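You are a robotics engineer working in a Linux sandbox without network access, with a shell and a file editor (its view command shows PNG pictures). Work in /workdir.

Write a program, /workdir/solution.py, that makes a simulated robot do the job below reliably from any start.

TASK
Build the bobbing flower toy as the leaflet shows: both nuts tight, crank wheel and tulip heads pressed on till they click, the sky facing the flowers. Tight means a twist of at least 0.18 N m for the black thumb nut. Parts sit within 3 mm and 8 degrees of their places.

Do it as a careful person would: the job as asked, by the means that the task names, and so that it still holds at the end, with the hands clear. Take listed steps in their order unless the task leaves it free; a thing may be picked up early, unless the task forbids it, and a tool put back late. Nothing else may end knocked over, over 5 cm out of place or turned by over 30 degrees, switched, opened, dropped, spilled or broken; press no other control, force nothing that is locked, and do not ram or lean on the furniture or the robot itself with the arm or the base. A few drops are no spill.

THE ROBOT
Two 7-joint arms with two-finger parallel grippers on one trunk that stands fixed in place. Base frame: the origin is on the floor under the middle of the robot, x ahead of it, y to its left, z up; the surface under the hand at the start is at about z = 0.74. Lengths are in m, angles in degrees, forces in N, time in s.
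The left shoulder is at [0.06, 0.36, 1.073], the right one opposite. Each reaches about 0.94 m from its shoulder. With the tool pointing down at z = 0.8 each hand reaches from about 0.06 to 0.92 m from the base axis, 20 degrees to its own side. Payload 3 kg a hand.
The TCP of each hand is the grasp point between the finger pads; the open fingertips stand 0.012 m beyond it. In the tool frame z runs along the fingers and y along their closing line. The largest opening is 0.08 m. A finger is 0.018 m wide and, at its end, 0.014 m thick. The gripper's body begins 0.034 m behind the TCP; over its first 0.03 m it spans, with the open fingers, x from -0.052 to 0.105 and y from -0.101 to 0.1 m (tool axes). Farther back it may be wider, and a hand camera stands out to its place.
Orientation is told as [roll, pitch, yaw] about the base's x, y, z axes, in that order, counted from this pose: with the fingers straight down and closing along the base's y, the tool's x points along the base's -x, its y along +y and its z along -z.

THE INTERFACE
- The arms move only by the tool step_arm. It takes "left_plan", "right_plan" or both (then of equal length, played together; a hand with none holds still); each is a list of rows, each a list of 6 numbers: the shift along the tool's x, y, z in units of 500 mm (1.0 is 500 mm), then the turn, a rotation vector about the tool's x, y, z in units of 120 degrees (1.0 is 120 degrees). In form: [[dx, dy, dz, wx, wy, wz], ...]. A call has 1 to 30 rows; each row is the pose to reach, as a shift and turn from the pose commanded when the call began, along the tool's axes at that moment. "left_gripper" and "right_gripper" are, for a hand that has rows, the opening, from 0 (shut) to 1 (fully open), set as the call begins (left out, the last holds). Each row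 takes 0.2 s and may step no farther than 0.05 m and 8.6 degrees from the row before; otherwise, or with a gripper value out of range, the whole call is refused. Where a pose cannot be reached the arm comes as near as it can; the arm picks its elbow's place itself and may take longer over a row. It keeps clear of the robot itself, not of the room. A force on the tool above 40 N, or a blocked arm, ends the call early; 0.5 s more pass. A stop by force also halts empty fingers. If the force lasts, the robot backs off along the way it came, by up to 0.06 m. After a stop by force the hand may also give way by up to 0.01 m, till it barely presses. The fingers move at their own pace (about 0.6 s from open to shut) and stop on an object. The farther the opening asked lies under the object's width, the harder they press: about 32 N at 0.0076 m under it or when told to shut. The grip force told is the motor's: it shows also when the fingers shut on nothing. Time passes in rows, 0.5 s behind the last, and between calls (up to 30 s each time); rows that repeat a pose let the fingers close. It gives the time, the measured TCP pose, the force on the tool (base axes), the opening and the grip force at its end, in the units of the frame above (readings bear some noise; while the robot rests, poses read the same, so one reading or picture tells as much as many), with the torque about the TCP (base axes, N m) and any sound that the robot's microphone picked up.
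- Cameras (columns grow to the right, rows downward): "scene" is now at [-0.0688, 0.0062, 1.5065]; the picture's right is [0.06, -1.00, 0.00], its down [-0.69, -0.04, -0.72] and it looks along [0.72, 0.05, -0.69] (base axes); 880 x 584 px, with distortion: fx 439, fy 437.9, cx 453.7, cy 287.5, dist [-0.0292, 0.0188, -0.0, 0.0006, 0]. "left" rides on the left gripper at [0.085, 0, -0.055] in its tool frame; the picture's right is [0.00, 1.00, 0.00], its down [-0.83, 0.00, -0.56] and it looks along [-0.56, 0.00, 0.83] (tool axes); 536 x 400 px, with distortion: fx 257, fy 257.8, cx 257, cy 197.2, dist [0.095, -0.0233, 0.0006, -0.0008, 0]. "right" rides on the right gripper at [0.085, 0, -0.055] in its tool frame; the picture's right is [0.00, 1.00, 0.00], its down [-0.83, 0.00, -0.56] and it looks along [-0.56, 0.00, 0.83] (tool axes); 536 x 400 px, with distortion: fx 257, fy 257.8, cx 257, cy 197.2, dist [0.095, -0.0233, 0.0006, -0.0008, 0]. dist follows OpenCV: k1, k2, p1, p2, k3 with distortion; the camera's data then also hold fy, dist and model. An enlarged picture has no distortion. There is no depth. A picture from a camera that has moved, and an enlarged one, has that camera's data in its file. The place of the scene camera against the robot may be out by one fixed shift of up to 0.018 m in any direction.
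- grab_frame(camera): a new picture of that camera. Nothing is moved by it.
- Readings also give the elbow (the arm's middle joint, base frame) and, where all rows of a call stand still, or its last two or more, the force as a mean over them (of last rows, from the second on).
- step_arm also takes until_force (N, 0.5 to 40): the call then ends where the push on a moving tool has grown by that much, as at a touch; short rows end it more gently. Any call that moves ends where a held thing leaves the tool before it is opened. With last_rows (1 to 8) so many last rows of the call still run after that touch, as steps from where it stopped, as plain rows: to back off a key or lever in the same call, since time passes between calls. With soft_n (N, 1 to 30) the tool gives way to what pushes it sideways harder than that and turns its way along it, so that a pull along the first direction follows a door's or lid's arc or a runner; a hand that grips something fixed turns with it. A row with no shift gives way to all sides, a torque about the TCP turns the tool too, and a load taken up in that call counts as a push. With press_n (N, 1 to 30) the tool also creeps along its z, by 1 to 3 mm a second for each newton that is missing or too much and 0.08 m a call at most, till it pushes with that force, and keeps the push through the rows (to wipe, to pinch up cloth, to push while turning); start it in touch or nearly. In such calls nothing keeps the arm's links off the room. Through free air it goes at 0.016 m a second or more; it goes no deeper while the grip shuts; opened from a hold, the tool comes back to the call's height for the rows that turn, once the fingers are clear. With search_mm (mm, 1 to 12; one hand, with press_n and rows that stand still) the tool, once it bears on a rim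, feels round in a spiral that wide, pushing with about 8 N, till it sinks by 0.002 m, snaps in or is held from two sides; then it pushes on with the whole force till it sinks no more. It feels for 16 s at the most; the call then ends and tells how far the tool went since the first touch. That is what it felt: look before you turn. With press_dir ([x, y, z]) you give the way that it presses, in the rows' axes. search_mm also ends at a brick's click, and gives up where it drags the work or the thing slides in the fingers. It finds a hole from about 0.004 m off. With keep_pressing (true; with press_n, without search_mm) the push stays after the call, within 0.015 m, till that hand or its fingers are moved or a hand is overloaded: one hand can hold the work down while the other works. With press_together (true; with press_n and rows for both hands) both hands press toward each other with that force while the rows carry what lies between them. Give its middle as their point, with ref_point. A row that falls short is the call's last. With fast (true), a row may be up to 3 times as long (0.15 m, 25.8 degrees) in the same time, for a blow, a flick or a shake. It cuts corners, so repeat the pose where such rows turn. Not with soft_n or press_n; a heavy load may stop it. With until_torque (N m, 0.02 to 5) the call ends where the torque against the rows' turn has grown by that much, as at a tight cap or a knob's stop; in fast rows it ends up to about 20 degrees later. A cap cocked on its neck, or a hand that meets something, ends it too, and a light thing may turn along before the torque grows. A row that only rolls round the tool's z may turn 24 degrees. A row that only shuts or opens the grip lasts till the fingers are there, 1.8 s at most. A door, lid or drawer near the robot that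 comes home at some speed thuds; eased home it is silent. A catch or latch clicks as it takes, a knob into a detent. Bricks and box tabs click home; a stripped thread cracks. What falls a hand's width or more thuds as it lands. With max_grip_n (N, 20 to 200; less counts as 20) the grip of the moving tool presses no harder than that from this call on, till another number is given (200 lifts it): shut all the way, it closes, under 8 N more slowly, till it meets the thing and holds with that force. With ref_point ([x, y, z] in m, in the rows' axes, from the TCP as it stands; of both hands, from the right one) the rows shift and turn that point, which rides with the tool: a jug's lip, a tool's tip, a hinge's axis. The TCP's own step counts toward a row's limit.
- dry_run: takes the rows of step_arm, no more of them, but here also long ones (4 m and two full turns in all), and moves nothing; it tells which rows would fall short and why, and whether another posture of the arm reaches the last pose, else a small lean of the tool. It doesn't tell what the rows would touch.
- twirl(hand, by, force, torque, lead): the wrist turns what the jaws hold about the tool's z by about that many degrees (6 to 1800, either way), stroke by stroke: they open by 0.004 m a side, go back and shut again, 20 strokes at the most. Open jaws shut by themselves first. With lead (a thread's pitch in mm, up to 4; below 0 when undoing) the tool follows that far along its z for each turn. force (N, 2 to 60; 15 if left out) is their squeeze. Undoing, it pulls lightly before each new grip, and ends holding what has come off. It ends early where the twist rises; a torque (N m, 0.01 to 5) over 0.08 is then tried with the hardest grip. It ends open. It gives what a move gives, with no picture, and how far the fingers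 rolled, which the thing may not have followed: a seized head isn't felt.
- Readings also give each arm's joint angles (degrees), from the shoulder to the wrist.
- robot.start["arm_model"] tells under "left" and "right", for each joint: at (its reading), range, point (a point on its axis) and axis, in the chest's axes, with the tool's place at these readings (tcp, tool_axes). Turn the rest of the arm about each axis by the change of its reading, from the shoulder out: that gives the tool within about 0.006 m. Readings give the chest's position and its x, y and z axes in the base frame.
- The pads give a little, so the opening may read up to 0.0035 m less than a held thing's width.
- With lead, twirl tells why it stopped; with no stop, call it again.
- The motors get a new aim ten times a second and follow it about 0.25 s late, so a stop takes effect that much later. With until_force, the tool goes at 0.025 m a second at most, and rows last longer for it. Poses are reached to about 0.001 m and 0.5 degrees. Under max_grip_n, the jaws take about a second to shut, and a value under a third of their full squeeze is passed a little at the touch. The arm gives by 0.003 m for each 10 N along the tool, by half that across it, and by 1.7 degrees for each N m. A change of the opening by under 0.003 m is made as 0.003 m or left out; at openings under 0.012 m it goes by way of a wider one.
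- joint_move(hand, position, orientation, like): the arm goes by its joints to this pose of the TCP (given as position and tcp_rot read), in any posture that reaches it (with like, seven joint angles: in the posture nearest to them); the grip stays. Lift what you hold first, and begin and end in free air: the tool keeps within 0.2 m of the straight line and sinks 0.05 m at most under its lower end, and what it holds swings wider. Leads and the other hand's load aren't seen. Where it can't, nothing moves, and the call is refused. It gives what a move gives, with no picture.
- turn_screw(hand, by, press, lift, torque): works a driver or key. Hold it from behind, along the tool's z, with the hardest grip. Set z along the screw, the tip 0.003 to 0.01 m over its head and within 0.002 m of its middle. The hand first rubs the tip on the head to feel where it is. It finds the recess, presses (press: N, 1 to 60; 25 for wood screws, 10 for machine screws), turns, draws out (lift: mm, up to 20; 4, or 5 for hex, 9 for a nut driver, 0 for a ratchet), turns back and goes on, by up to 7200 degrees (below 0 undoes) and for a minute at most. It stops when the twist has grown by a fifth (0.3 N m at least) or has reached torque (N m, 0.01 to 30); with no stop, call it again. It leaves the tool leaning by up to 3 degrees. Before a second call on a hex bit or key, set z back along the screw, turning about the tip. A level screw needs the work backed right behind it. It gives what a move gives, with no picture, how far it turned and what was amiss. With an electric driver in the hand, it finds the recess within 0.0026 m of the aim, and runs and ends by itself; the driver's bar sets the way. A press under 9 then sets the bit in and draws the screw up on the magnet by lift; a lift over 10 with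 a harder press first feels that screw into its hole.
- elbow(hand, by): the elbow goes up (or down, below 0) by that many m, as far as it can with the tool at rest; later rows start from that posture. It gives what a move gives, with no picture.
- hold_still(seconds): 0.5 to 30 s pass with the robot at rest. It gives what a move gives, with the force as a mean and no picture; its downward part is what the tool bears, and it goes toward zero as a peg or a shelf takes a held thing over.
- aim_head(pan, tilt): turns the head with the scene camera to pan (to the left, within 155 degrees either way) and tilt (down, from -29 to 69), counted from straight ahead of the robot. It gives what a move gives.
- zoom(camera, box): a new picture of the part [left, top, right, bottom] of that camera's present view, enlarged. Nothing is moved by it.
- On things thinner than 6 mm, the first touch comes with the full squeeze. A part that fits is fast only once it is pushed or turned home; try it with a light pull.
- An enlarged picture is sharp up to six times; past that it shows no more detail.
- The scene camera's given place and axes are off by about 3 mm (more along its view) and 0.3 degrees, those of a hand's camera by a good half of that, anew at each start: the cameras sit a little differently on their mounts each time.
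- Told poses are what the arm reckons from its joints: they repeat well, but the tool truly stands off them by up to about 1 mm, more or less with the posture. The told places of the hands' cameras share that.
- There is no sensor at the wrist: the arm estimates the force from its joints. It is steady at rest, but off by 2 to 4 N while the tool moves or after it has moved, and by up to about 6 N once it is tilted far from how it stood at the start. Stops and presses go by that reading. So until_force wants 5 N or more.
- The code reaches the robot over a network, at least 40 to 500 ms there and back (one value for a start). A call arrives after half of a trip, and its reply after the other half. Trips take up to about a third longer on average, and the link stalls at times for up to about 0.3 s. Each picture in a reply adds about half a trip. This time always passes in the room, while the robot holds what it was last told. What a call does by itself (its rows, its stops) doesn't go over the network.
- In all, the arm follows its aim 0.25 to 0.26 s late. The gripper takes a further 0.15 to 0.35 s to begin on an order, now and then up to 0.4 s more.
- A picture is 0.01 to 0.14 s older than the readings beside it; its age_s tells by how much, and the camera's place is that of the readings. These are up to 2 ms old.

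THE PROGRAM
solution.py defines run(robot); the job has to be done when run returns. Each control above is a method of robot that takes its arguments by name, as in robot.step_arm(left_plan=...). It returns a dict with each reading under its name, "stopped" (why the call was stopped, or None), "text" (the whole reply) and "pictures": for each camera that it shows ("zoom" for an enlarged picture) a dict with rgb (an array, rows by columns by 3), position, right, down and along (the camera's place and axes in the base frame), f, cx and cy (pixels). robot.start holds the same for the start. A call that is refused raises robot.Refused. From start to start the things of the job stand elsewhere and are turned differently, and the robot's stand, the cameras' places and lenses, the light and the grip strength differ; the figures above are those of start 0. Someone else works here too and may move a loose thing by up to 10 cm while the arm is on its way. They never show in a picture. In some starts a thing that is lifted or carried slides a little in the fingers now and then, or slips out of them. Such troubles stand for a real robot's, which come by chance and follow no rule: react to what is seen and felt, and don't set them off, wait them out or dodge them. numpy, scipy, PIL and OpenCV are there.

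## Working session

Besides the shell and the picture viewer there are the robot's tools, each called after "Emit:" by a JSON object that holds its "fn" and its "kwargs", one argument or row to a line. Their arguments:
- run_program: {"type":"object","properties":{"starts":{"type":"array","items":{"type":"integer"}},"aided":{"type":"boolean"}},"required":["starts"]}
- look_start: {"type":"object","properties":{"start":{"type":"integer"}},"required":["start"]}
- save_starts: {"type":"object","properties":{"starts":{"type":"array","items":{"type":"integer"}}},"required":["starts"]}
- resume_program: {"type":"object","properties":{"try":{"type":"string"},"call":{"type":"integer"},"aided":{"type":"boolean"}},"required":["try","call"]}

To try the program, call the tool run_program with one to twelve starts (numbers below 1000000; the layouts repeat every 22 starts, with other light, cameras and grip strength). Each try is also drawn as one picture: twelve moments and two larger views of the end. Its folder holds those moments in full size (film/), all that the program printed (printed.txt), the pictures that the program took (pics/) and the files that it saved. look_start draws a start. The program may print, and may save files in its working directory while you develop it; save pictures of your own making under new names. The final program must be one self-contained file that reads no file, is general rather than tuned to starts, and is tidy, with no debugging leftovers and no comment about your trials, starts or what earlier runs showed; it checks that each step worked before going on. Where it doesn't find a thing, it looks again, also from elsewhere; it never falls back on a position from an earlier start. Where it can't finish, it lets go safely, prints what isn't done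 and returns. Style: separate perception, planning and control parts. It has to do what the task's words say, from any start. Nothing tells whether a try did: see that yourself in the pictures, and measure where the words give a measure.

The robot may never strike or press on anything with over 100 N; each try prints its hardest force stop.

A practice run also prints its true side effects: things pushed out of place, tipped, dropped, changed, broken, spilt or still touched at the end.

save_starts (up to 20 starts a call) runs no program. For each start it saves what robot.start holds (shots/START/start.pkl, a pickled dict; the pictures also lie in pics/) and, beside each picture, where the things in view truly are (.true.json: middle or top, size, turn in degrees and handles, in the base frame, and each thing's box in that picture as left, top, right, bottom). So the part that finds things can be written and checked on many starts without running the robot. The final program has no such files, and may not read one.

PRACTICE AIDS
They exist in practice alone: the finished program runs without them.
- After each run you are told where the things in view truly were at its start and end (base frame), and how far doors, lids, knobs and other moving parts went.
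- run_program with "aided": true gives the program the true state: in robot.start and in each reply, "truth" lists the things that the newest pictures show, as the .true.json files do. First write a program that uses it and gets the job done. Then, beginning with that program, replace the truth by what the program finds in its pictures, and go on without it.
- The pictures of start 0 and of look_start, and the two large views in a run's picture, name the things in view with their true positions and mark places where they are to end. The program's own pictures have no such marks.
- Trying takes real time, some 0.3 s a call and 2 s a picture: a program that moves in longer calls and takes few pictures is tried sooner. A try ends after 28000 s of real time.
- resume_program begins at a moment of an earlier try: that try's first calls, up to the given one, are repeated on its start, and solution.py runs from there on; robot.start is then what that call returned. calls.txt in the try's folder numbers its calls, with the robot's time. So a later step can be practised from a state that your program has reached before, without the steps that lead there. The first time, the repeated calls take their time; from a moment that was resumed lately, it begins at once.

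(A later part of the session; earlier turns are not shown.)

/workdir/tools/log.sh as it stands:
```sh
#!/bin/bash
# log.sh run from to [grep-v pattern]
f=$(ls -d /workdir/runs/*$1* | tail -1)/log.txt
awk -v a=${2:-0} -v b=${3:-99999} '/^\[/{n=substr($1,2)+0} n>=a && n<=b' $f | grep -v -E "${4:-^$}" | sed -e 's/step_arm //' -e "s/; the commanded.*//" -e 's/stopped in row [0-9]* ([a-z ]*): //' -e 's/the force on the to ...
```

Emit:
{"fn": "run_program", "kwargs": {
  "starts": [311,312,313,314,315,316,317,318,319,320,321,322]
}}

```text
start 311: the program ran to its end; ended at 2147 s after 736 calls; force stops 0; side effects: toy toadstool on the floor; picture: runs/052_start311/film.png
truly, at the start (base frame, m): crank toy base middle [0.803, 0.027, 0.798], turned -81.0 degrees; blue side wall middle [0.679, 0.408, 0.791], turned -102.0 degrees; blue side wall middle [0.667, 0.351, 0.791], turned -102.0 degrees; camshaft middle [0.659, 0.028, 0.773], turned 93.0 degrees; green deck middle [0.567, 0.082, 0.753], turned -94.0 degrees; medium green stem middle [0.838, -0.321, 0.809], turned -90.0 degrees; leaf pair middle [0.672, -0.15, 0.747], turned -127.0 degrees; long green stem middle [0.838, -0.229, 0.821], turned -90.0 degrees; leaf pair middle [0.623, -0.249, 0.747], turned -63.0 degrees; short green stem middle [0.838, -0.275, 0.798], turned -90.0 degrees; leaf pair middle [0.682, -0.235, 0.747], turned -94.0 degrees; red toadstool middle [0.838, -0.183, 0.784], turned -90.0 degrees; white fence middle [0.826, 0.336, 0.775], turned -102.0 degrees; sky board middle [0.887, 0.323, 0.852], turned -102.0 degrees; black thumb nut middle [0.616, -0.154, 0.748], turned -100.0 degrees; black thumb nut middle [0.564, -0.132, 0.748], turned -92.0 degrees
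truly, at the end (base frame, m): crank toy base middle [0.739, 0.026, 0.798], turned -90.0 degrees; blue side wall middle [0.738, 0.141, 0.789], turned -90.0 degrees; blue side wall middle [0.74, -0.089, 0.789], turned -90.0 degrees; camshaft middle [0.738, 0.02, 0.801], turned 0.0 degrees; green deck middle [0.739, 0.025, 0.845], turned -90.0 degrees; medium green stem middle [0.738, 0.078, 0.874], turned -86.0 degrees; leaf pair middle [0.742, 0.026, 0.931], turned 89.0 degrees; long green stem middle [0.741, 0.025, 0.895], turned -90.0 degrees; leaf pair middle [0.741, -0.027, 0.879], turned -89.0 degrees; short green stem middle [0.74, -0.027, 0.865], turned -90.0 degrees; leaf pair middle [0.737, 0.079, 0.899], turned -90.0 degrees; red toadstool middle [0.573, 0.051, 0.012], turned -171.0 degrees; white fence middle [0.826, 0.336, 0.775], turned -102.0 degrees; sky board middle [0.887, 0.323, 0.852], turned -102.0 degrees; black thumb nut middle [0.718, 0.118, 0.852], turned -48.0 degrees; black thumb nut middle [0.759, -0.066, 0.852], turned -32.0 degrees
['toadstool', 'fence', 'sky'] 736 calls 1563 s real 2140.2 s robot

start 312: the program ran to its end; ended at 1859 s after 642 calls; force stops 0; side effects: none; picture: runs/052_start312/film.png
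truly, at the start (base frame, m): crank toy base middle [0.793, 0.02, 0.798], turned -93.0 degrees; blue side wall middle [0.679, 0.39, 0.791], turned -75.0 degrees; blue side wall middle [0.694, 0.334, 0.791], turned -75.0 degrees; camshaft middle [0.672, 0.051, 0.773], turned 101.0 degrees; green deck middle [0.592, 0.027, 0.753], turned -92.0 degrees; medium green stem middle [0.822, -0.319, 0.809], turned -93.0 degrees; leaf pair middle [0.655, -0.168, 0.747], turned -134.0 degrees; long green stem middle [0.826, -0.227, 0.821], turned -93.0 degrees; leaf pair middle [0.683, -0.235, 0.747], turned -70.0 degrees; short green stem middle [0.824, -0.273, 0.798], turned -93.0 degrees; leaf pair middle [0.627, -0.332, 0.747], turned -52.0 degrees; red toadstool middle [0.828, -0.181, 0.784], turned -93.0 degrees; white fence middle [0.853, 0.35, 0.775], turned -71.0 degrees; sky board middle [0.912, 0.37, 0.852], turned -71.0 degrees; black thumb nut middle [0.548, -0.139, 0.748], turned -98.0 degrees; black thumb nut middle [0.627, -0.24, 0.748], turned -108.0 degrees
truly, at the end (base frame, m): crank toy base middle [0.74, 0.042, 0.798], turned -87.0 degrees; blue side wall middle [0.735, 0.157, 0.789], turned -87.0 degrees; blue side wall middle [0.745, -0.073, 0.789], turned 93.0 degrees; camshaft middle [0.74, 0.036, 0.801], turned 3.0 degrees; green deck middle [0.74, 0.041, 0.845], turned -87.0 degrees; medium green stem middle [0.736, 0.094, 0.874], turned -87.0 degrees; leaf pair middle [0.744, -0.01, 0.878], turned -84.0 degrees; long green stem middle [0.742, 0.041, 0.895], turned -84.0 degrees; leaf pair middle [0.735, 0.095, 0.899], turned -87.0 degrees; short green stem middle [0.743, -0.01, 0.865], turned 102.0 degrees; leaf pair middle [0.744, 0.041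, 0.931], turned -85.0 degrees; red toadstool middle [0.688, 0.125, 0.77], turned -162.0 degrees; white fence middle [0.691, 0.01, 0.773], turned -88.0 degrees; sky board middle [0.792, 0.044, 0.85], turned -88.0 degrees; black thumb nut middle [0.716, 0.133, 0.852], turned 149.0 degrees; black thumb nut middle [0.764, -0.049, 0.852], turned -162.0 degrees
[] 642 calls 1411 s real 1858.9 s robot

start 313: the program ran to its end; ended at 2065 s after 676 calls; force stops 0; side effects: none; picture: runs/052_start313/film.png
truly, at the start (base frame, m): crank toy base middle [0.814, 0.054, 0.798], turned -94.0 degrees; blue side wall middle [0.63, 0.381, 0.791], turned -98.0 degrees; blue side wall middle [0.621, 0.324, 0.791], turned -98.0 degrees; camshaft middle [0.677, 0.07, 0.773], turned 101.0 degrees; green deck middle [0.582, 0.08, 0.753], turned -83.0 degrees; medium green stem middle [0.84, -0.297, 0.809], turned -92.0 degrees; leaf pair middle [0.698, -0.141, 0.747], turned -107.0 degrees; long green stem middle [0.843, -0.205, 0.821], turned -92.0 degrees; leaf pair middle [0.659, -0.227, 0.747], turned -85.0 degrees; short green stem middle [0.841, -0.251, 0.798], turned -92.0 degrees; leaf pair middle [0.684, -0.363, 0.747], turned -34.0 degrees; red toadstool middle [0.844, -0.159, 0.784], turned -92.0 degrees; white fence middle [0.817, 0.333, 0.775], turned -88.0 degrees; sky board middle [0.88, 0.335, 0.852], turned -88.0 degrees; black thumb nut middle [0.592, -0.092, 0.748], turned -57.0 degrees; black thumb nut middle [0.617, -0.193, 0.748], turned -81.0 degrees
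truly, at the end (base frame, m): crank toy base middle [0.746, 0.048, 0.798], turned -90.0 degrees; blue side wall middle [0.745, 0.163, 0.789], turned -90.0 degrees; blue side wall middle [0.746, -0.067, 0.789], turned -90.0 degrees; camshaft middle [0.745, 0.042, 0.801], turned 0.0 degrees; green deck middle [0.746, 0.048, 0.845], turned -90.0 degrees; medium green stem middle [0.746, 0.1, 0.874], turned -90.0 degrees; leaf pair middle [0.747, -0.005, 0.879], turned 90.0 degrees; long green stem middle [0.748, 0.048, 0.894], turned -90.0 degrees; leaf pair middle [0.747, 0.101, 0.898], turned -90.0 degrees; short green stem middle [0.746, -0.005, 0.866], turned -89.0 degrees; leaf pair middle [0.749, 0.047, 0.931], turned -88.0 degrees; red toadstool middle [0.697, 0.133, 0.77], turned -150.0 degrees; white fence middle [0.696, 0.018, 0.773], turned -90.0 degrees; sky board middle [0.798, 0.048, 0.85], turned -90.0 degrees; black thumb nut middle [0.766, -0.044, 0.852], turned -122.0 degrees; black thumb nut middle [0.725, 0.14, 0.852], turned -27.0 degrees
[] 676 calls 1683 s real 2065.1 s robot

start 314: the program ran to its end; ended at 2072 s after 692 calls; force stops 0; side effects: none; picture: runs/052_start314/film.png
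truly, at the start (base frame, m): crank toy base middle [0.812, 0.073, 0.798], turned -83.0 degrees; blue side wall middle [0.636, 0.364, 0.791], turned -93.0 degrees; blue side wall middle [0.633, 0.306, 0.791], turned -93.0 degrees; camshaft middle [0.663, 0.025, 0.773], turned 101.0 degrees; green deck middle [0.583, 0.064, 0.753], turned -84.0 degrees; medium green stem middle [0.835, -0.331, 0.809], turned -121.0 degrees; leaf pair middle [0.688, -0.171, 0.747], turned -114.0 degrees; long green stem middle [0.882, -0.252, 0.821], turned -121.0 degrees; leaf pair middle [0.579, -0.22, 0.747], turned -90.0 degrees; short green stem middle [0.859, -0.291, 0.798], turned -121.0 degrees; leaf pair middle [0.6, -0.294, 0.747], turned -44.0 degrees; red toadstool middle [0.906, -0.213, 0.784], turned -121.0 degrees; white fence middle [0.826, 0.361, 0.775], turned -72.0 degrees; sky board middle [0.885, 0.38, 0.852], turned -72.0 degrees; black thumb nut middle [0.553, -0.125, 0.748], turned -117.0 degrees; black thumb nut middle [0.621, -0.165, 0.748], turned -73.0 degrees
truly, at the end (base frame, m): crank toy base middle [0.736, 0.007, 0.798], turned -89.0 degrees; blue side wall middle [0.734, 0.122, 0.789], turned -89.0 degrees; blue side wall middle [0.738, -0.108, 0.789], turned -89.0 degrees; camshaft middle [0.736, 0.001, 0.801], turned 1.0 degrees; green deck middle [0.736, 0.007, 0.845], turned -89.0 degrees; medium green stem middle [0.735, 0.058, 0.874], turned -88.0 degrees; leaf pair middle [0.74, 0.007, 0.931], turned -88.0 degrees; long green stem middle [0.738, 0.007, 0.894], turned -90.0 degrees; leaf pair middle [0.739, -0.047, 0.88], turned 92.0 degrees; short green stem middle [0.738, -0.046, 0.866], turned 91.0 degrees; leaf pair middle [0.733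, 0.056, 0.898], turned -88.0 degrees; red toadstool middle [0.687, 0.091, 0.77], turned -89.0 degrees; white fence middle [0.686, -0.024, 0.773], turned -89.0 degrees; sky board middle [0.788, 0.007, 0.85], turned -89.0 degrees; black thumb nut middle [0.715, 0.098, 0.852], turned -59.0 degrees; black thumb nut middle [0.757, -0.085, 0.852], turned -138.0 degrees
[] 692 calls 1653 s real 2071.4 s robot

start 315: the program ran to its end; ended at 1813 s after 610 calls; force stops 0; side effects: none; picture: runs/052_start315/film.png
truly, at the start (base frame, m): crank toy base middle [0.815, 0.05, 0.798], turned -98.0 degrees; blue side wall middle [0.6, 0.372, 0.791], turned -68.0 degrees; blue side wall middle [0.621, 0.318, 0.791], turned -68.0 degrees; camshaft middle [0.684, 0.069, 0.773], turned 100.0 degrees; green deck middle [0.563, 0.069, 0.753], turned -91.0 degrees; medium green stem middle [0.863, -0.315, 0.809], turned -83.0 degrees; leaf pair middle [0.615, -0.102, 0.747], turned -112.0 degrees; long green stem middle [0.852, -0.224, 0.821], turned -83.0 degrees; leaf pair middle [0.601, -0.251, 0.747], turned -90.0 degrees; short green stem middle [0.858, -0.27, 0.798], turned -83.0 degrees; leaf pair middle [0.591, -0.324, 0.747], turned -29.0 degrees; red toadstool middle [0.847, -0.178, 0.784], turned -83.0 degrees; white fence middle [0.827, 0.37, 0.775], turned -107.0 degrees; sky board middle [0.886, 0.351, 0.852], turned -107.0 degrees; black thumb nut middle [0.684, -0.097, 0.748], turned -105.0 degrees; black thumb nut middle [0.633, -0.171, 0.748], turned -92.0 degrees
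truly, at the end (base frame, m): crank toy base middle [0.75, 0.091, 0.798], turned -89.0 degrees; blue side wall middle [0.748, 0.206, 0.789], turned 91.0 degrees; blue side wall middle [0.753, -0.024, 0.789], turned 91.0 degrees; camshaft middle [0.75, 0.085, 0.801], turned 1.0 degrees; green deck middle [0.751, 0.09, 0.845], turned -89.0 degrees; medium green stem middle [0.748, 0.143, 0.874], turned -91.0 degrees; leaf pair middle [0.747, 0.144, 0.899], turned 92.0 degrees; long green stem middle [0.753, 0.091, 0.895], turned -87.0 degrees; leaf pair middle [0.754, 0.038, 0.879], turned -86.0 degrees; short green stem middle [0.753, 0.038, 0.865], turned -82.0 degrees; leaf pair middle [0.754, 0.09, 0.931], turned 92.0 degrees; red toadstool middle [0.7, 0.175, 0.77], turned -148.0 degrees; white fence middle [0.701, 0.059, 0.773], turned -89.0 degrees; sky board middle [0.803, 0.092, 0.85], turned -89.0 degrees; black thumb nut middle [0.773, -0.001, 0.852], turned -150.0 degrees; black thumb nut middle [0.728, 0.182, 0.852], turned 153.0 degrees
[] 610 calls 1462 s real 1812.6 s robot

start 316: the program ran to its end; ended at 1943 s after 663 calls; force stops 0; side effects: none; picture: runs/052_start316/film.png
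truly, at the start (base frame, m): crank toy base middle [0.816, 0.042, 0.798], turned -83.0 degrees; blue side wall middle [0.686, 0.428, 0.791], turned -68.0 degrees; blue side wall middle [0.708, 0.374, 0.791], turned -68.0 degrees; camshaft middle [0.662, 0.08, 0.773], turned 97.0 degrees; green deck middle [0.566, 0.116, 0.753], turned -91.0 degrees; medium green stem middle [0.827, -0.343, 0.809], turned -93.0 degrees; leaf pair middle [0.633, -0.181, 0.747], turned -109.0 degrees; long green stem middle [0.832, -0.251, 0.821], turned -93.0 degrees; leaf pair middle [0.68, -0.22, 0.747], turned -80.0 degrees; short green stem middle [0.829, -0.297, 0.798], turned -93.0 degrees; leaf pair middle [0.62, -0.349, 0.747], turned -50.0 degrees; red toadstool middle [0.835, -0.205, 0.784], turned -93.0 degrees; white fence middle [0.852, 0.313, 0.775], turned -93.0 degrees; sky board middle [0.914, 0.31, 0.852], turned -93.0 degrees; black thumb nut middle [0.634, -0.102, 0.748], turned -87.0 degrees; black thumb nut middle [0.581, -0.2, 0.748], turned -118.0 degrees
truly, at the end (base frame, m): crank toy base middle [0.728, 0.02, 0.798], turned -91.0 degrees; blue side wall middle [0.73, 0.135, 0.789], turned -91.0 degrees; blue side wall middle [0.726, -0.095, 0.789], turned -91.0 degrees; camshaft middle [0.727, 0.014, 0.801], turned -1.0 degrees; green deck middle [0.728, 0.02, 0.845], turned -91.0 degrees; medium green stem middle [0.728, 0.073, 0.874], turned -95.0 degrees; leaf pair middle [0.728, -0.031, 0.879], turned -88.0 degrees; long green stem middle [0.731, 0.02, 0.894], turned -77.0 degrees; leaf pair middle [0.727, 0.073, 0.898], turned -92.0 degrees; short green stem middle [0.728, -0.031, 0.866], turned -87.0 degrees; leaf pair middle [0.733, 0.02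, 0.931], turned 88.0 degrees; red toadstool middle [0.682, 0.106, 0.77], turned -61.0 degrees; white fence middle [0.678, -0.008, 0.773], turned -91.0 degrees; sky board middle [0.78, 0.019, 0.85], turned -91.0 degrees; black thumb nut middle [0.746, -0.072, 0.852], turned -145.0 degrees; black thumb nut middle [0.71, 0.113, 0.852], turned -68.0 degrees
[] 663 calls 1541 s real 1943.0 s robot

start 317: the program ran to its end; ended at 1968 s after 648 calls; force stops 0; side effects: none; picture: runs/052_start317/film.png
truly, at the start (base frame, m): crank toy base middle [0.807, 0.042, 0.798], turned -91.0 degrees; blue side wall middle [0.664, 0.384, 0.791], turned -85.0 degrees; blue side wall middle [0.668, 0.326, 0.791], turned -85.0 degrees; camshaft middle [0.675, 0.051, 0.773], turned 92.0 degrees; green deck middle [0.575, 0.038, 0.753], turned -96.0 degrees; medium green stem middle [0.84, -0.347, 0.809], turned -86.0 degrees; leaf pair middle [0.649, -0.152, 0.747], turned -106.0 degrees; long green stem middle [0.833, -0.255, 0.821], turned -86.0 degrees; leaf pair middle [0.622, -0.251, 0.747], turned -98.0 degrees; short green stem middle [0.837, -0.301, 0.798], turned -86.0 degrees; leaf pair middle [0.695, -0.282, 0.747], turned -45.0 degrees; red toadstool middle [0.83, -0.209, 0.784], turned -86.0 degrees; white fence middle [0.835, 0.306, 0.775], turned -57.0 degrees; sky board middle [0.887, 0.34, 0.852], turned -57.0 degrees; black thumb nut middle [0.556, -0.154, 0.748], turned -111.0 degrees; black thumb nut middle [0.738, -0.166, 0.748], turned -67.0 degrees
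truly, at the end (base frame, m): crank toy base middle [0.738, 0.072, 0.798], turned -91.0 degrees; blue side wall middle [0.74, 0.187, 0.789], turned -91.0 degrees; blue side wall middle [0.737, -0.043, 0.789], turned -91.0 degrees; camshaft middle [0.737, 0.066, 0.801], turned -1.0 degrees; green deck middle [0.739, 0.072, 0.845], turned -91.0 degrees; medium green stem middle [0.739, 0.125, 0.873], turned -100.0 degrees; leaf pair middle [0.743, 0.072, 0.931], turned 91.0 degrees; long green stem middle [0.741, 0.072, 0.894], turned -90.0 degrees; leaf pair middle [0.74, 0.019, 0.88], turned -84.0 degrees; short green stem middle [0.739, 0.02, 0.866], turned -80.0 degrees; leaf pair middle [0.737, 0.126, 0.898], turned -93.0 degrees; red toadstool middle [0.692, 0.158, 0.77], turned -45.0 degrees; white fence middle [0.688, 0.043, 0.773], turned -91.0 degrees; sky board middle [0.79, 0.071, 0.85], turned -91.0 degrees; black thumb nut middle [0.72, 0.164, 0.852], turned 143.0 degrees; black thumb nut middle [0.757, -0.02, 0.852], turned 159.0 degrees
[] 648 calls 1592 s real 1968.4 s robot

start 318: the program ran to its end; ended at 2400 s after 788 calls; force stops 0; side effects: toy toadstool on the floor; picture: runs/052_start318/film.png
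truly, at the start (base frame, m): crank toy base middle [0.786, 0.044, 0.798], turned -91.0 degrees; blue side wall middle [0.573, 0.367, 0.791], turned -80.0 degrees; blue side wall middle [0.583, 0.31, 0.791], turned -80.0 degrees; camshaft middle [0.663, 0.043, 0.773], turned 100.0 degrees; green deck middle [0.59, 0.045, 0.753], turned -88.0 degrees; medium green stem middle [0.83, -0.317, 0.809], turned -89.0 degrees; leaf pair middle [0.685, -0.148, 0.747], turned -88.0 degrees; long green stem middle [0.827, -0.225, 0.821], turned -89.0 degrees; leaf pair middle [0.66, -0.249, 0.747], turned -52.0 degrees; short green stem middle [0.829, -0.271, 0.798], turned -89.0 degrees; leaf pair middle [0.588, -0.284, 0.747], turned -51.0 degrees; red toadstool middle [0.826, -0.179, 0.784], turned -89.0 degrees; white fence middle [0.895, 0.253, 0.775], turned -90.0 degrees; sky board middle [0.958, 0.254, 0.852], turned -90.0 degrees; black thumb nut middle [0.609, -0.138, 0.748], turned -114.0 degrees; black thumb nut middle [0.6, -0.192, 0.748], turned -108.0 degrees
truly, at the end (base frame, m): crank toy base middle [0.731, 0.042, 0.798], turned -88.0 degrees; blue side wall middle [0.726, 0.157, 0.789], turned -88.0 degrees; blue side wall middle [0.735, -0.073, 0.789], turned -87.0 degrees; camshaft middle [0.73, 0.036, 0.801], turned 2.0 degrees; green deck middle [0.731, 0.042, 0.845], turned -88.0 degrees; medium green stem middle [0.73, 0.094, 0.873], turned -87.0 degrees; leaf pair middle [0.735, 0.041, 0.93], turned -87.0 degrees; long green stem middle [0.733, 0.041, 0.894], turned -89.0 degrees; leaf pair middle [0.731, 0.093, 0.898], turned 92.0 degrees; short green stem middle [0.732, -0.01, 0.867], turned -86.0 degrees; leaf pair middle [0.731, -0.011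, 0.881], turned -87.0 degrees; red toadstool middle [0.675, -0.541, 0.012], turned 77.0 degrees; white fence middle [0.895, 0.253, 0.775], turned -90.0 degrees; sky board middle [0.958, 0.254, 0.852], turned -90.0 degrees; black thumb nut middle [0.707, 0.133, 0.852], turned -107.0 degrees; black thumb nut middle [0.755, -0.049, 0.852], turned -179.0 degrees
['toadstool', 'fence', 'sky'] 788 calls 1738 s real 2398.6 s robot

start 319: the program ran to its end; ended at 1711 s after 602 calls; force stops 0; side effects: none; picture: runs/052_start319/film.png
truly, at the start (base frame, m): crank toy base middle [0.787, 0.04, 0.798], turned -94.0 degrees; blue side wall middle [0.662, 0.355, 0.791], turned -125.0 degrees; blue side wall middle [0.629, 0.307, 0.791], turned -125.0 degrees; camshaft middle [0.663, 0.043, 0.773], turned 100.0 degrees; green deck middle [0.577, 0.037, 0.753], turned -99.0 degrees; medium green stem middle [0.838, -0.347, 0.809], turned -90.0 degrees; leaf pair middle [0.649, -0.15, 0.747], turned -135.0 degrees; long green stem middle [0.838, -0.255, 0.821], turned -90.0 degrees; leaf pair middle [0.608, -0.244, 0.747], turned -71.0 degrees; short green stem middle [0.838, -0.301, 0.798], turned -90.0 degrees; leaf pair middle [0.696, -0.277, 0.747], turned -46.0 degrees; red toadstool middle [0.838, -0.209, 0.784], turned -90.0 degrees; white fence middle [0.856, 0.351, 0.775], turned -58.0 degrees; sky board middle [0.908, 0.384, 0.852], turned -58.0 degrees; black thumb nut middle [0.558, -0.142, 0.748], turned -87.0 degrees; black thumb nut middle [0.553, -0.213, 0.748], turned -99.0 degrees
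truly, at the end (base frame, m): crank toy base middle [0.727, -0.023, 0.798], turned -91.0 degrees; blue side wall middle [0.729, 0.092, 0.789], turned -91.0 degrees; blue side wall middle [0.725, -0.138, 0.789], turned -91.0 degrees; camshaft middle [0.726, -0.029, 0.801], turned -1.0 degrees; green deck middle [0.728, -0.023, 0.845], turned -91.0 degrees; medium green stem middle [0.727, 0.029, 0.874], turned 87.0 degrees; leaf pair middle [0.728, -0.075, 0.88], turned -90.0 degrees; long green stem middle [0.73, -0.023, 0.894], turned -91.0 degrees; leaf pair middle [0.731, -0.023, 0.931], turned -91.0 degrees; short green stem middle [0.727, -0.075, 0.866], turned -89.0 degrees; leaf pair middle [0.727, 0.03, 0.898], turned 88.0 degrees; red toadstool middle [0.681, 0.063, 0.77], turned -45.0 degrees; white fence middle [0.676, -0.052, 0.773], turned -91.0 degrees; sky board middle [0.779, -0.024, 0.85], turned -91.0 degrees; black thumb nut middle [0.745, -0.115, 0.852], turned -122.0 degrees; black thumb nut middle [0.709, 0.069, 0.852], turned 143.0 degrees
[] 602 calls 1369 s real 1711.3 s robot

start 320: the program ran to its end; ended at 2311 s after 754 calls; force stops 0; side effects: none; picture: runs/052_start320/film.png
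truly, at the start (base frame, m): crank toy base middle [0.814, 0.049, 0.798], turned -93.0 degrees; blue side wall middle [0.588, 0.348, 0.791], turned -78.0 degrees; blue side wall middle [0.6, 0.291, 0.791], turned -78.0 degrees; camshaft middle [0.677, 0.038, 0.773], turned 102.0 degrees; green deck middle [0.579, 0.031, 0.753], turned -83.0 degrees; medium green stem middle [0.874, -0.346, 0.809], turned -77.0 degrees; leaf pair middle [0.711, -0.158, 0.747], turned -92.0 degrees; long green stem middle [0.853, -0.257, 0.821], turned -77.0 degrees; leaf pair middle [0.672, -0.237, 0.747], turned -88.0 degrees; short green stem middle [0.863, -0.302, 0.798], turned -77.0 degrees; leaf pair middle [0.576, -0.291, 0.747], turned -96.0 degrees; red toadstool middle [0.842, -0.212, 0.784], turned -77.0 degrees; white fence middle [0.846, 0.373, 0.775], turned -75.0 degrees; sky board middle [0.906, 0.389, 0.852], turned -75.0 degrees; black thumb nut middle [0.573, -0.134, 0.748], turned -119.0 degrees; black thumb nut middle [0.608, -0.225, 0.748], turned -91.0 degrees
truly, at the end (base frame, m): crank toy base middle [0.743, 0.067, 0.798], turned -89.0 degrees; blue side wall middle [0.741, 0.183, 0.789], turned -89.0 degrees; blue side wall middle [0.744, -0.047, 0.789], turned 91.0 degrees; camshaft middle [0.743, 0.061, 0.801], turned -179.0 degrees; green deck middle [0.743, 0.067, 0.845], turned -89.0 degrees; medium green stem middle [0.743, 0.119, 0.877], turned -86.0 degrees; leaf pair middle [0.743, 0.118, 0.901], turned -89.0 degrees; long green stem middle [0.745, 0.067, 0.895], turned -88.0 degrees; leaf pair middle [0.746, 0.068, 0.931], turned -89.0 degrees; short green stem middle [0.743, 0.015, 0.863], turned -85.0 degrees; leaf pair middle [0.742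, 0.015, 0.876], turned -88.0 degrees; red toadstool middle [0.693, 0.152, 0.77], turned -44.0 degrees; white fence middle [0.693, 0.037, 0.773], turned -89.0 degrees; sky board middle [0.795, 0.068, 0.85], turned -89.0 degrees; black thumb nut middle [0.721, 0.159, 0.852], turned -68.0 degrees; black thumb nut middle [0.764, -0.024, 0.852], turned -138.0 degrees
[] 754 calls 1723 s real 2310.6 s robot

start 321: the program ran to its end; ended at 1746 s after 592 calls; force stops 0; side effects: toy fence is still touched; picture: runs/052_start321/film.png
truly, at the start (base frame, m): crank toy base middle [0.772, 0.043, 0.798], turned -90.0 degrees; blue side wall middle [0.693, 0.399, 0.791], turned -106.0 degrees; blue side wall middle [0.677, 0.343, 0.791], turned -106.0 degrees; camshaft middle [0.643, 0.043, 0.773], turned 105.0 degrees; green deck middle [0.565, 0.074, 0.753], turned -91.0 degrees; medium green stem middle [0.866, -0.325, 0.809], turned -77.0 degrees; leaf pair middle [0.699, -0.155, 0.747], turned -105.0 degrees; long green stem middle [0.845, -0.236, 0.821], turned -77.0 degrees; leaf pair middle [0.63, -0.262, 0.747], turned -94.0 degrees; short green stem middle [0.856, -0.281, 0.798], turned -77.0 degrees; leaf pair middle [0.618, -0.333, 0.747], turned -36.0 degrees; red toadstool middle [0.835, -0.191, 0.784], turned -77.0 degrees; white fence middle [0.859, 0.328, 0.775], turned -56.0 degrees; sky board middle [0.911, 0.363, 0.852], turned -56.0 degrees; black thumb nut middle [0.635, -0.152, 0.748], turned -93.0 degrees; black thumb nut middle [0.55, -0.17, 0.748], turned -79.0 degrees
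truly, at the end (base frame, m): crank toy base middle [0.738, -0.027, 0.798], turned -75.0 degrees; blue side wall middle [0.709, 0.084, 0.789], turned -75.0 degrees; blue side wall middle [0.768, -0.138, 0.789], turned -75.0 degrees; camshaft middle [0.74, -0.033, 0.801], turned 15.0 degrees; green deck middle [0.739, -0.027, 0.845], turned -75.0 degrees; medium green stem middle [0.724, 0.023, 0.874], turned -62.0 degrees; leaf pair middle [0.742, -0.026, 0.931], turned 105.0 degrees; long green stem middle [0.741, -0.027, 0.895], turned -70.0 degrees; leaf pair middle [0.723, 0.023, 0.899], turned -77.0 degrees; short green stem middle [0.753, -0.078, 0.865], turned -79.0 degrees; leaf pair middle [0.754, -0.078, 0.879], turned 104.0 degrees; red toadstool middle [0.67, 0.043, 0.77], turned -16.0 degrees; white fence middle [0.756, 0.305, 0.826], turned -56.0 degrees; sky board middle [0.911, 0.363, 0.852], turned -56.0 degrees; black thumb nut middle [0.781, -0.111, 0.852], turned -120.0 degrees; black thumb nut middle [0.695, 0.057, 0.852], turned -3.0 degrees
['fence', 'sky'] 592 calls 1478 s real 1746.3 s robot

start 322: the program ran to its end; ended at 2045 s after 700 calls; force stops 0; side effects: none; picture: runs/052_start322/film.png
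truly, at the start (base frame, m): crank toy base middle [0.795, 0.068, 0.798], turned -101.0 degrees; blue side wall middle [0.603, 0.365, 0.791], turned -89.0 degrees; blue side wall middle [0.604, 0.307, 0.791], turned -89.0 degrees; camshaft middle [0.663, 0.043, 0.773], turned 100.0 degrees; green deck middle [0.579, 0.036, 0.753], turned -99.0 degrees; medium green stem middle [0.889, -0.292, 0.809], turned -99.0 degrees; leaf pair middle [0.698, -0.145, 0.747], turned -111.0 degrees; long green stem middle [0.903, -0.201, 0.821], turned -99.0 degrees; leaf pair middle [0.629, -0.264, 0.747], turned -82.0 degrees; short green stem middle [0.896, -0.247, 0.798], turned -99.0 degrees; leaf pair middle [0.804, -0.317, 0.747], turned -98.0 degrees; red toadstool middle [0.91, -0.156, 0.784], turned -99.0 degrees; white fence middle [0.811, 0.393, 0.775], turned -100.0 degrees; sky board middle [0.872, 0.382, 0.852], turned -100.0 degrees; black thumb nut middle [0.738, -0.226, 0.748], turned -63.0 degrees; black thumb nut middle [0.619, -0.205, 0.748], turned -83.0 degrees
truly, at the end (base frame, m): crank toy base middle [0.753, 0.024, 0.798], turned -91.0 degrees; blue side wall middle [0.756, 0.139, 0.789], turned 88.0 degrees; blue side wall middle [0.75, -0.091, 0.789], turned -91.0 degrees; camshaft middle [0.752, 0.018, 0.801], turned -2.0 degrees; green deck middle [0.753, 0.023, 0.845], turned -91.0 degrees; medium green stem middle [0.755, 0.075, 0.873], turned -91.0 degrees; leaf pair middle [0.753, -0.028, 0.88], turned -90.0 degrees; long green stem middle [0.755, 0.023, 0.894], turned -90.0 degrees; leaf pair middle [0.756, 0.075, 0.898], turned -92.0 degrees; short green stem middle [0.753, -0.028, 0.867], turned -90.0 degrees; leaf pair middle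 [0.757, 0.023, 0.93], turned -91.0 degrees; red toadstool middle [0.707, 0.11, 0.77], turned -92.0 degrees; white fence middle [0.702, -0.005, 0.773], turned -92.0 degrees; sky board middle [0.843, 0.393, 0.852], turned -84.0 degrees; black thumb nut middle [0.77, -0.069, 0.852], turned -85.0 degrees; black thumb nut middle [0.735, 0.116, 0.852], turned 143.0 degrees
['fence', 'sky'] 700 calls 1575 s real 2044.7 s robot
```

```bash
cd /workdir; W=700 python tools/story.py 052_start3 | cut -c1-520; for s in 311 318; do n=$(grep "checkpoint i16" runs/052_start$s/log.txt | sed 's/.*call //'); echo == $s $n; W=190 tools/log.sh 052_start$s $((n+8)) $((n+60)) "fit |grips_on|withdraw" | awk '/install toadstool/{p=1} p' | head -34; done
```

```text
== 052_start311
  end 522 toadstool slipped out of fingers; 630 toadstool can't be found x2
== 052_start312
== 052_start313
  i11 320 right hand fell short of its goal x3; 328 lay_down
  i17 565 toadstool has slid in fingers
== 052_start314
  i14 378 purple tulip GONE; 402 fingers didn't get round purple tulip; 419 lay_down; 423 NOPLAN purple tulip; 456 purple tulip has slid in fingers
== 052_start315
== 052_start316
  i13 391 leaf pair doesn't go in
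== 052_start317
  i4 95 deck has been moved
  i5 172 nut isn't in its place
== 052_start318
  i2 62 wall has slid in fingers
  i4 123 deck has slid in fingers
  end 561 toadstool slipped out of fingers; 674 toadstool can't be found x2
== 052_start319
== 052_start320
  i5 167 left arm was stopped: grip shut on nothing
  i12 393 leaf pair slipped out of fingers
  i16 518 yellow tulip slipped out of fingers
  i19 716 sky has slid in fingers; 731 sky doesn't go in
== 052_start321
  end 550 left hand fell short of its goal x12; 585 lay_down; 586 left hand fell short of its goal; 588 lay_down; 589 left hand fell short of its goal; 591 lay_down; 592 left hand fell short of its goal
== 052_start322
  i4 103 deck slipped out of fingers
  i5 210 nut isn't in its place
  i6 255 nut GONE
  i17 618 toadstool has slid in fingers
  end 661 fence slipped out of fingers; 700 there is no clear way for left hand x6
== 311 448
== 318 487
```

```bash
cd /workdir; W=200 tools/log.sh 052_start311 508 523 "grips_on" | tail -32; echo; W=200 tools/log.sh 052_start318 548 562 "grips_on" | tail -32
```

```text
[509] right 1 {right_gripper: 0.971} [740.7 -94.1 837.3] yaw 90 lean 15>90 F [ 0.1 0.3 -1.6] o 78.0 
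[510] right 10 {} [ 740.9 -108.1 890.3] yaw 90 lean 15>90 F [-0.8 0.1 -1.2] o 78.0 
[511] fit [511] grp s0.54 n100 d[-2.3 1.9 0.1 0.2 0. 0.4] {}
[511] fit [511] grp s0.55 n100 d[-2.3 1.9 0. 0.2 0. 0.4] {}
[511] install toadstool
[511] misfit toadstool out 14.1 beside 328.4 askew 0.3
[511] plan toadstool
[511] -> plan 
 pick right [ 837.4 -183.3 793.5] yaw -105 lean 45>75 open 56 back [-10. -38. 39.] cost 0.3 in-part [ 0. 0. 34.]
 place right [690.8 110.5 780.3] yaw -165 lean 45>15 open 56 back [-37. -10. 39.] cost 1.1 in-part [ 0. 0. 34.] 1.0s
[511] take toadstool
[512] right 21 {right_gripper: 0.7} [ 792.8 -176.2 891.2] yaw -27 lean 33>77 F [0.6 0.5 0.6] o 56.0 (J, [21, 46, -16, 83, 55, 53, 3]) 
[513] right 18 {} [ 827.8 -220.7 831.8] yaw -105 lean 45>76 F [ 0.4 1.1 -0.4] o 56.0 (J, [14, 58, -16, 72, 71, 59, 67]) 
[514] fit [514] grp s0.89 n187 d[ 0.4 0.7 0.3 -0.3 -0. 0.1] {}
[514] fit [514] toadstool s0.93 n95 d[ 0.1 0.3 0. -0.7 -0.1 -0.1] {}
[515] right 1 {} [ 829.8 -212.8 825.4] yaw -105 lean 44>74 F [-1. 1.1 0. ] o 56.0 
[516] right 7 {until_force: 8} [ 837.2 -181.9 794.1] yaw -105 lean 44>75 F [ 1.2 0.9 -0.4] o 56.0 
[517] fit [517] grp s0.82 n211 d[-0. -0. 0. -0.1 -0.1 -0. ] {}
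[517] fit [517] toadstool s0.74 n133 d[-0.1 -0. 0.1 -0.2 0.1 -0.3] {}
[518] right 1 {right_gripper: 0.0} [ 837.2 -181.9 794.2] yaw -105 lean 44>75 F [ 1.2 0.9 -0.3] o 32.2 
[519] right 6 {} [ 837.3 -182. 828.7] yaw -104 lean 44>75 F [ 0.7 0.8 -2.3] o 32.2 
[519] carry
[520] right 27 {} [609.9 -75.7 839.3] yaw 6 lean 39>53 F [ 0.8 0.9 -0.9] o 32.2 (J, [38, 29, -8, 118, 105, 18, -74]) 
[521] right 17 {} [610.2 29.1 839.1] yaw 117 lean 40>29 F [ 0.9 2.1 -1. ] o 32.2 (J, [74, 46, -33, 104, 117, 7, -175]) 
[522] right 18 {} [609.3 71.5 838.3] yaw 162 lean 43>21 F [ 0.3 0.5 -0.7] o 0.0 (J, [90, 61, -49, 101, 108, 9, -195]) STOP the held thing left the tool
[522] !! carry the toadstool slipped out of the fingers
[522] !! install the toadstool slipped out of the fingers
[522] PRINT Trouble: the toadstool slipped out of the fingers.
[522] recover
[522] survey
[523] right 25 {right_gripper: 1.0} [ 469.1 -342.9 1024.6] yaw 71 lean 14>21 F [ 0.7 1. -0.1] o 79.2 (J, [123, 48, -123, 153, 56, 58, -110]) 
[523] TEXT heard: thud, thud

[548] withdraw right
[549] right 1 {right_gripper: 0.971} [736.9 -79.9 837.7] yaw 92 lean 15>91 F [ 0.5 -0.1 -0.6] o 77.9 
[550] right 10 {} [738.1 -94.1 891. ] yaw 92 lean 15>91 F [-0.3 -0.9 -0.2] o 77.9 
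[551] fit [551] grp s0.62 n102 d[ 0.1 2.1 -0.1 -0. -0.2 -0.1] {}
[551] fit [551] grp s0.62 n102 d[ 0.1 -2.8 -0.1 -0. -0.2 -0.1] {}
[551] install toadstool
[551] misfit toadstool out 13.8 beside 336.3 askew 0.3
[551] plan toadstool
[551] -> plan 
 pick right [ 826.7 -179.8 794.1] yaw -104 lean 45>76 open 56 back [ -9. -38. 39.] cost 0.3 in-part [ 0. 0. 34.]
 place right [681. 123.2 779.7] yaw -163 lean 45>17 open 56 back [-37. -12. 39.] cost 1.1 in-part [ 0. 0. 34.] 4.9s
[551] take toadstool
[552] right 21 {right_gripper: 0.7} [ 784. -165.6 890.9] yaw -21 lean 32>79 F [0.5 1. 0.3] o 55.9 (J, [20, 44, -13, 84, 52, 52, -1]) 
[553] right 19 {} [ 817.6 -217.7 832.8] yaw -104 lean 45>76 F [1. 1.4 0. ] o 55.9 (J, [13, 56, -14, 75, 70, 57, 65]) 
[554] fit [554] grp s0.92 n182 d[ 0.1 0.9 0.2 -0.1 -0. 0.1] {}
[554] fit [554] toadstool s0.90 n98 d[ 0.1 0.2 0. -0.7 -0.3 0.1] {}
[555] right 1 {} [ 819.4 -209.3 826.1] yaw -103 lean 44>76 F [ 1.3 1.1 -0.1] o 55.9 
[556] right 7 {until_force: 8} [ 826.7 -178.8 793.6] yaw -104 lean 44>76 F [1.6 0.3 0.3] o 55.9 
[557] fit [557] grp s0.91 n211 d[ 0.2 -0.4 0.1 -0.1 -0.1 0.2] {}
[557] fit [557] toadstool s0.77 n136 d[-0.1 0.1 0.1 -0.2 -0.1 0. ] {}
[558] right 1 {right_gripper: 0.0} [ 826.7 -178.8 793.7] yaw -104 lean 44>76 F [1.6 0.3 0.3] o 32.1 
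[559] right 6 {} [ 826.5 -178.5 828.2] yaw -104 lean 44>76 F [ 0.8 -0.1 -1.3] o 32.1 
[559] carry
[560] right 27 {} [609.6 -69.6 839. ] yaw 7 lean 39>54 F [-0.6 0.4 -1.3] o 32.1 (J, [38, 30, -8, 118, 106, 18, -76]) 
[561] right 17 {} [609.5 -33.8 838.2] yaw 45 lean 39>47 F [-0.7 0.1 -2.1] o 0.0 (J, [46, 33, -12, 113, 112, 12, -114]) STOP the held thing left the tool
[561] !! carry the toadstool slipped out of the fingers
[561] !! install the toadstool slipped out of the fingers
[561] PRINT Trouble: the toadstool slipped out of the fingers.
[561] recover
[561] survey
[562] right 24 {right_gripper: 1.0} [ 433.3 -469.3 1000.3] yaw 28 lean 6>48 F [-0.1 0.8 -1.2] o 79.2 (J, [10, -27, -29, 155, -10, 46, -38]) 
[562] TEXT heard: thud, thud, thud, thud
```

```bash
cd /workdir; W=230 tools/log.sh 052_start321 536 556 "fit " | head -44; echo; W=230 tools/log.sh 052_start322 648 700 "fit |^\[6[6789].\] (left|right) " | head -70
```

```text
[536] right 1 {right_gripper: 0.971} [ 769.7 -141.6 837.3] yaw 105 lean 16>106 F [-1.6 0.6 -0.8] o 77.9 
[537] right 10 {} [ 772.9 -155.3 890.8] yaw 105 lean 16>106 F [-1.8 -0.1 -1.9] o 77.9 
[538] install fence
[538] plan fence
[538] -> plan 
 pick left [814.3 378.9 789.5] yaw -173 lean 52>7 open 35 back [-43. -5. 34.] cost 1.4 in-part [-65. -11. 41.]
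 place left [670.3 -8.8 787.6] yaw 168 lean 52>-12 open 20 back [-42. 9. 34.] cost 2.2 in-part [-65. -11. 41.] 1.4s
[538] take fence
[539] right 23 {right_gripper: 1.0} [ 439.6 -508.6 999.8] yaw 34 lean 1>95 F [-0.5 -0.2 -0.9] o 77.9 (J, [-11, -19, -11, 150, -3, 50, -53]) 
[540] right 7 {} [ 399.8 -549.4 1000.2] yaw 25 lean 0>-110 F [-1.3 0.1 -1.1] o 77.9 
[541] left 24 {left_gripper: 0.443} [688.9 413.1 999.7] yaw -140 lean 40>7 F [-0.4 0. -0.7] o 35.8 (J, [0, 11, -8, 133, -21, -5, -126]) 
[542] left 16 {} [771.7 373.7 823.1] yaw -173 lean 52>7 F [ 0.5 0.2 -2.9] o 35.8 (J, [24, 54, -30, 112, -11, -33, -144]) 
[544] left 1 {} [779.3 372.3 816.3] yaw -173 lean 52>7 F [-0.3 -1.5 -2.1] o 35.8 
[545] left 7 {until_force: 8} [813.2 376.4 789.1] yaw -173 lean 52>7 F [ 2.2 -1.3 -2.4] o 35.8 
[547] left 1 {left_gripper: 0.0} [813.2 376.4 789.1] yaw -173 lean 52>7 F [ 2.2 -1.2 -2.4] o 12.0 
[548] left 6 {} [813.2 376.7 824.1] yaw -173 lean 52>7 F [-1. 1. -2.7] o 12.0 
[548] carry
[549] left 30 {} [758.5 376.8 831.8] yaw -173 lean 52>7 F [ 1.1 -2.4 -2.7] o 12.0 (J, [14, 48, -16, 116, 1, -33, -166]) 
[549] TEXT left hand out of reach, approached as far as the arm can: row 3 (row 3: joint 6 at its end (1 is at the shoulder); short by 0.028 m and 0.0 degrees)
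[550] left 14 {} [753. 356.2 833.4] yaw -174 lean 51>6 F [ 0.8 -1.1 -2.8] o 12.0 
[550] TEXT left hand out of reach, approached as far as the arm can: row 1 (row 1: joint 6 at its end (1 is at the shoulder); short by 0.006 m and 0.0 degrees)
[550] !! carry the left hand fell short of its goal
[550] !! install the left hand fell short of its goal
[550] PRINT Trouble: the left hand fell short of its goal.
[550] recover
[551] elbow left 0 {by: 0.15} [753.1 355.8 833.4] yaw -174 lean 51>6 F [ 1.2 -1.8 -2.4] o 12.0 (J, [20, 48, -21, 117, -2, -33, -160]) 
[551] TEXT left hand out of reach, approached as far as the arm can: row 1
[551] survey
[552] install fence
[552] plan fence
[552] -> plan 
 pick held
 place left [670.4 -7.7 787.4] yaw 168 lean 52>-11 open 19 back [-42. 9. 34.] cost 1.3 in-part [-65. -11. 42.] 0.5s
[552] carry
[553] left 29 {} [750. 355.3 833.3] yaw -174 lean 51>6 F [ 1.3 -1.4 -3.2] o 12.0 (J, [20, 47, -21, 118, -2, -33, -160]) 
[553] TEXT left hand out of reach, approached as far as the arm can: row 1 (row 1: joint 6 at its end (1 is at the shoulder); short by 0.024 m and 0.0 degrees)
[553] !! carry the left hand fell short of its goal
[553] !! install the left hand fell short of its goal
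[553] PRINT Trouble: the left hand fell short of its goal.
[553] recover
[554] elbow left 0 {by: 0.15} [750.1 355.4 833.3] yaw -174 lean 51>6 F [ 1.4 -1.3 -3.3] o 12.0 (J, [20, 47, -21, 118, -2, -33, -160]) 
[554] TEXT left hand out of reach, approached as far as the arm can: row 1
[554] survey
[555] install fence

[648] left 14 {} [763.2 451.3 792.1] yaw -27 lean 31>-26 F [ 3.7 -0.9 0.1] o 12.0 
[648] withdraw left
[649] left 1 {left_gripper: 0.442} [763. 451.3 791.8] yaw -27 lean 31>-26 F [ 3. -1.8 -0.4] o 35.1 
[650] left 10 {} [737.5 464.2 838.9] yaw -27 lean 31>-26 F [ 1.4 -1.8 -0.3] o 35.1 
[651] slide base
[651] install fence
[651] plan fence
[651] -> plan 
 pick left [777.9 320.8 789.7] yaw -141 lean 45>39 open 35 back [-30. -25. 39.] cost 1.1 in-part [66. -9. 42.]
 place left [691.2 -70.3 788. ] yaw -148 lean 45>32 open 26 back [-33. -20. 39.] cost 2.6 in-part [66. -9. 42.] 1.0s
[651] take fence
[652] left 22 {left_gripper: 0.442} [746.8 312.9 839.9] yaw -130 lean 42>36 F [-0.7 1.8 0.1] o 35.1 (J, [52, 52, -48, 114, -1, 2, -104]) 
[653] left 7 {} [747.8 295.5 827.8] yaw -141 lean 45>39 F [ 1. -1.3 3.6] o 35.1 
[655] left 2 {} [754.2 301.8 820.9] yaw -141 lean 45>39 F [ 0.2 -0.7 3.9] o 35.1 
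[656] left 7 {until_force: 8} [778.5 323.7 789.6] yaw -141 lean 45>39 F [0. 0.5 2.4] o 35.1 
[658] left 4 {until_force: 8} [778.4 322.8 789.8] yaw -140 lean 45>40 F [0. 1.2 2.3] o 35.1 
[659] left 1 {left_gripper: 0.0} [778.4 322.8 789.7] yaw -140 lean 45>40 F [0.1 1.2 2.3] o 12.0 
[660] left 6 {} [778.2 321.4 824.7] yaw -140 lean 44>40 F [0.3 0.4 0.9] o 12.0 
[660] carry
[661] left 27 {} [650.9 -6.3 859. ] yaw -147 lean 45>33 F [1. 0.3 2.5] o 0.0 (J, [86, 59, -55, 103, 1, 28, -96]) STOP the held thing left the tool
[661] !! carry the fence slipped out of the fingers
[661] !! install the fence slipped out of the fingers
[661] PRINT Trouble: the fence slipped out of the fingers.
[661] recover
[661] survey
[662] left 25 {left_gripper: 1.0} [454.6 428.7 999.8] yaw -52 lean 10>33 F [ 1.8 -2.1 1.9] o 79.4 (J, [129, 33, -135, 156, 29, 42, -81]) 
[663] left 10 {} [399.3 550.5 999.1] yaw -25 lean 0>-70 F [ 2. -0.2 -0.5] o 79.4 
[664] joint_move left 0 {position: [0.4, 0.55, 1.0], orientation: [0.0, 0.0, -25.0], like: [-22, -25, -8, 152, -4, 53, -51]} [ 400. 550. 1000.5] yaw -25 lean 0>-142 F [ 1.1 -1. 2.7] o 79.4 (J, [-18, -22, -11, 153, -6, 50, -50]) 
[665] look_about
[666] right 20 {right_gripper: 1.0} [ 571. -95.8 1014.8] yaw 63 lean 15>-114 F [ 0.5 -2.1 0.6] o 80.0 (J, [27, 15, 4, 106, -10, 72, -28]) 
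[667] right 6 {} [ 581.9 -69.3 1014.8] yaw 65 lean 16>-116 F [-0.4 -1. 0.3] o 80.0 
[669] right 24 {right_gripper: 1.0} [ 750.6 31.5 1057.2] yaw 140 lean 32>-40 F [-0.8 -1.7 0. ] o 80.0 (J, [32, 46, 7, 57, -38, 73, -93]) 
[671] right 19 {right_gripper: 1.0} [ 506.7 -374.1 1056.5] yaw 60 lean 10>-40 F [ 1.1 -2.2 -1.1] o 80.0 (J, [10, -20, -10, 144, -12, 49, -52]) 
[672] right 13 {} [ 400.7 -550.2 1000.2] yaw 25 lean 0>-20 F [-1.6 -1.4 0.5] o 80.0 
[673] find_anyhow fence [0.66 0.1 ] s0.90 [655.6 103.9 768.1] (z-axis, array([0.01, 0. , 1. ])) 10s
[673] install fence
[673] plan fence
[673] -> plan 
 pick left [643.8 38.9 783.4] yaw -150 lean 45>30 open 35 back [-33. -19. 39.] cost 1.1 in-part [66. -9. 42.]
 place left [694.6 -70.9 787.8] yaw -148 lean 45>32 open 26 back [-33. -21. 39.] cost 2.6 in-part [66. -9. 42.] 1.3s
[673] take fence
[674] left 23 {left_gripper: 0.442} [ 583. 88.5 1025.1] yaw -134 lean 39>30 F [-0.7 -0.7 1.2] o 35.7 (J, [7, 6, 28, 124, -56, 47, -61]) 
[675] left 14 {} [610.4 18.4 822.3] yaw -150 lean 45>30 F [ 1.6 -0.2 3.2] o 35.7 
[677] left 1 {} [616.4 24.4 814.2] yaw -150 lean 45>30 F [0.4 0.1 2.2] o 35.7 
[678] left 7 {until_force: 8} [642.6 39.4 783.5] yaw -150 lean 45>30 F [-1.8 -1. 2.3] o 35.7 
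[680] left 1 {left_gripper: 0.0} [642.6 39.3 783.5] yaw -150 lean 45>30 F [-1.8 -1. 2.3] o 12.0 
[681] left 3 {} [642.2 39.7 798.3] yaw -150 lean 45>30 F [-0.7 -0.8 -1.2] o 12.0 
[681] carry
[682] left 14 {} [673.4 -84.1 834.7] yaw -148 lean 45>32 F [-0.2 0.2 2.1] o 12.0 
[685] left 6 {until_force: 8} [694.6 -71.3 810.4] yaw -148 lean 45>32 F [ 0.6 -1.3 1.8] o 12.0 
[685] eyes_on left
[686] right 23 {right_gripper: 1.0} [ 517. -100.2 1120.2] yaw -27 lean 6>119 F [-0.4 -2. 0.2] o 80.0 (J, [6, -6, 22, 118, 8, 68, 51]) 
[687] right 19 {} [ 543.9 3. 1120.3] yaw -39 lean 7>120 F [-0.6 -2.5 -0.7] o 80.0 (J, [11, 9, 26, 102, 3, 70, 74]) 
[687] TEXT right hand out of reach, approached as far as the arm can: row 4 (row 4: the arm would meet the other arm; short by 0.011 m and 1.0 degrees)
[687] -> eyes_on [left, right] 4.7s
[687] measure left fence
[690] left 4 {until_force: 8} [691.6 -70.4 808. ] yaw -148 lean 44>33 F [ 1.8 -0.3 2.5] o 12.0 
[690] insert left fence
[691] left 17 {until_force: 7} [692.2 -70.1 789.9] yaw -149 lean 44>32 F [-0.5 0.2 7.5] o 12.0 
[691] withdraw left base
[692] left 1 {left_gripper: 0.329} [692.1 -70.1 789.9] yaw -149 lean 44>32 F [ 0.1 -0.6 3.8] o 26.0 
[693] left 10 {} [659.4 -90.1 827.1] yaw -149 lean 44>32 F [1.9 1.7 0.8] o 26.0 
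[693] check fence
[696] right 20 {right_gripper: 1.0} [ 542. -2. 1120.] yaw -39 lean 7>119 F [ 0.4 -1.9 0. ] o 80.0 (J, [10, 8, 26, 103, 4, 70, 73]) 
[696] TEXT right hand out of reach, approached as far as the arm can: row 4 (row 4: the arm would meet the other arm; short by 0.023 m and 3.0 degrees)
[697] right 16 {} [ 542.1 -2.1 1120. ] yaw -39 lean 7>119 F [ 0.4 -1.9 0. ] o 80.0 (J, [10, 8, 26, 103, 4, 70, 73]) 
[697] TEXT right hand out of reach, approached as far as the arm can: row 1 (row 1: the arm would meet the other arm; short by 0.03 m and 3.0 degrees)
[698] right 16 {} [ 542.1 -2.1 1120. ] yaw -39 lean 7>119 F [ 0.2 -1.8 0. ] o 80.0 (J, [10, 8, 26, 103, 4, 70, 73]) 
[698] TEXT right hand out of reach, approached as far as the arm can: row 1 (row 1: the arm would meet the other arm; short by 0.03 m and 3.0 degrees)
[699] right 16 {} [ 542.1 -2.1 1120. ] yaw -39 lean 7>119 F [ 0.1 -1.7 0.1] o 80.0 (J, [10, 8, 26, 103, 4, 70, 73]) 
```

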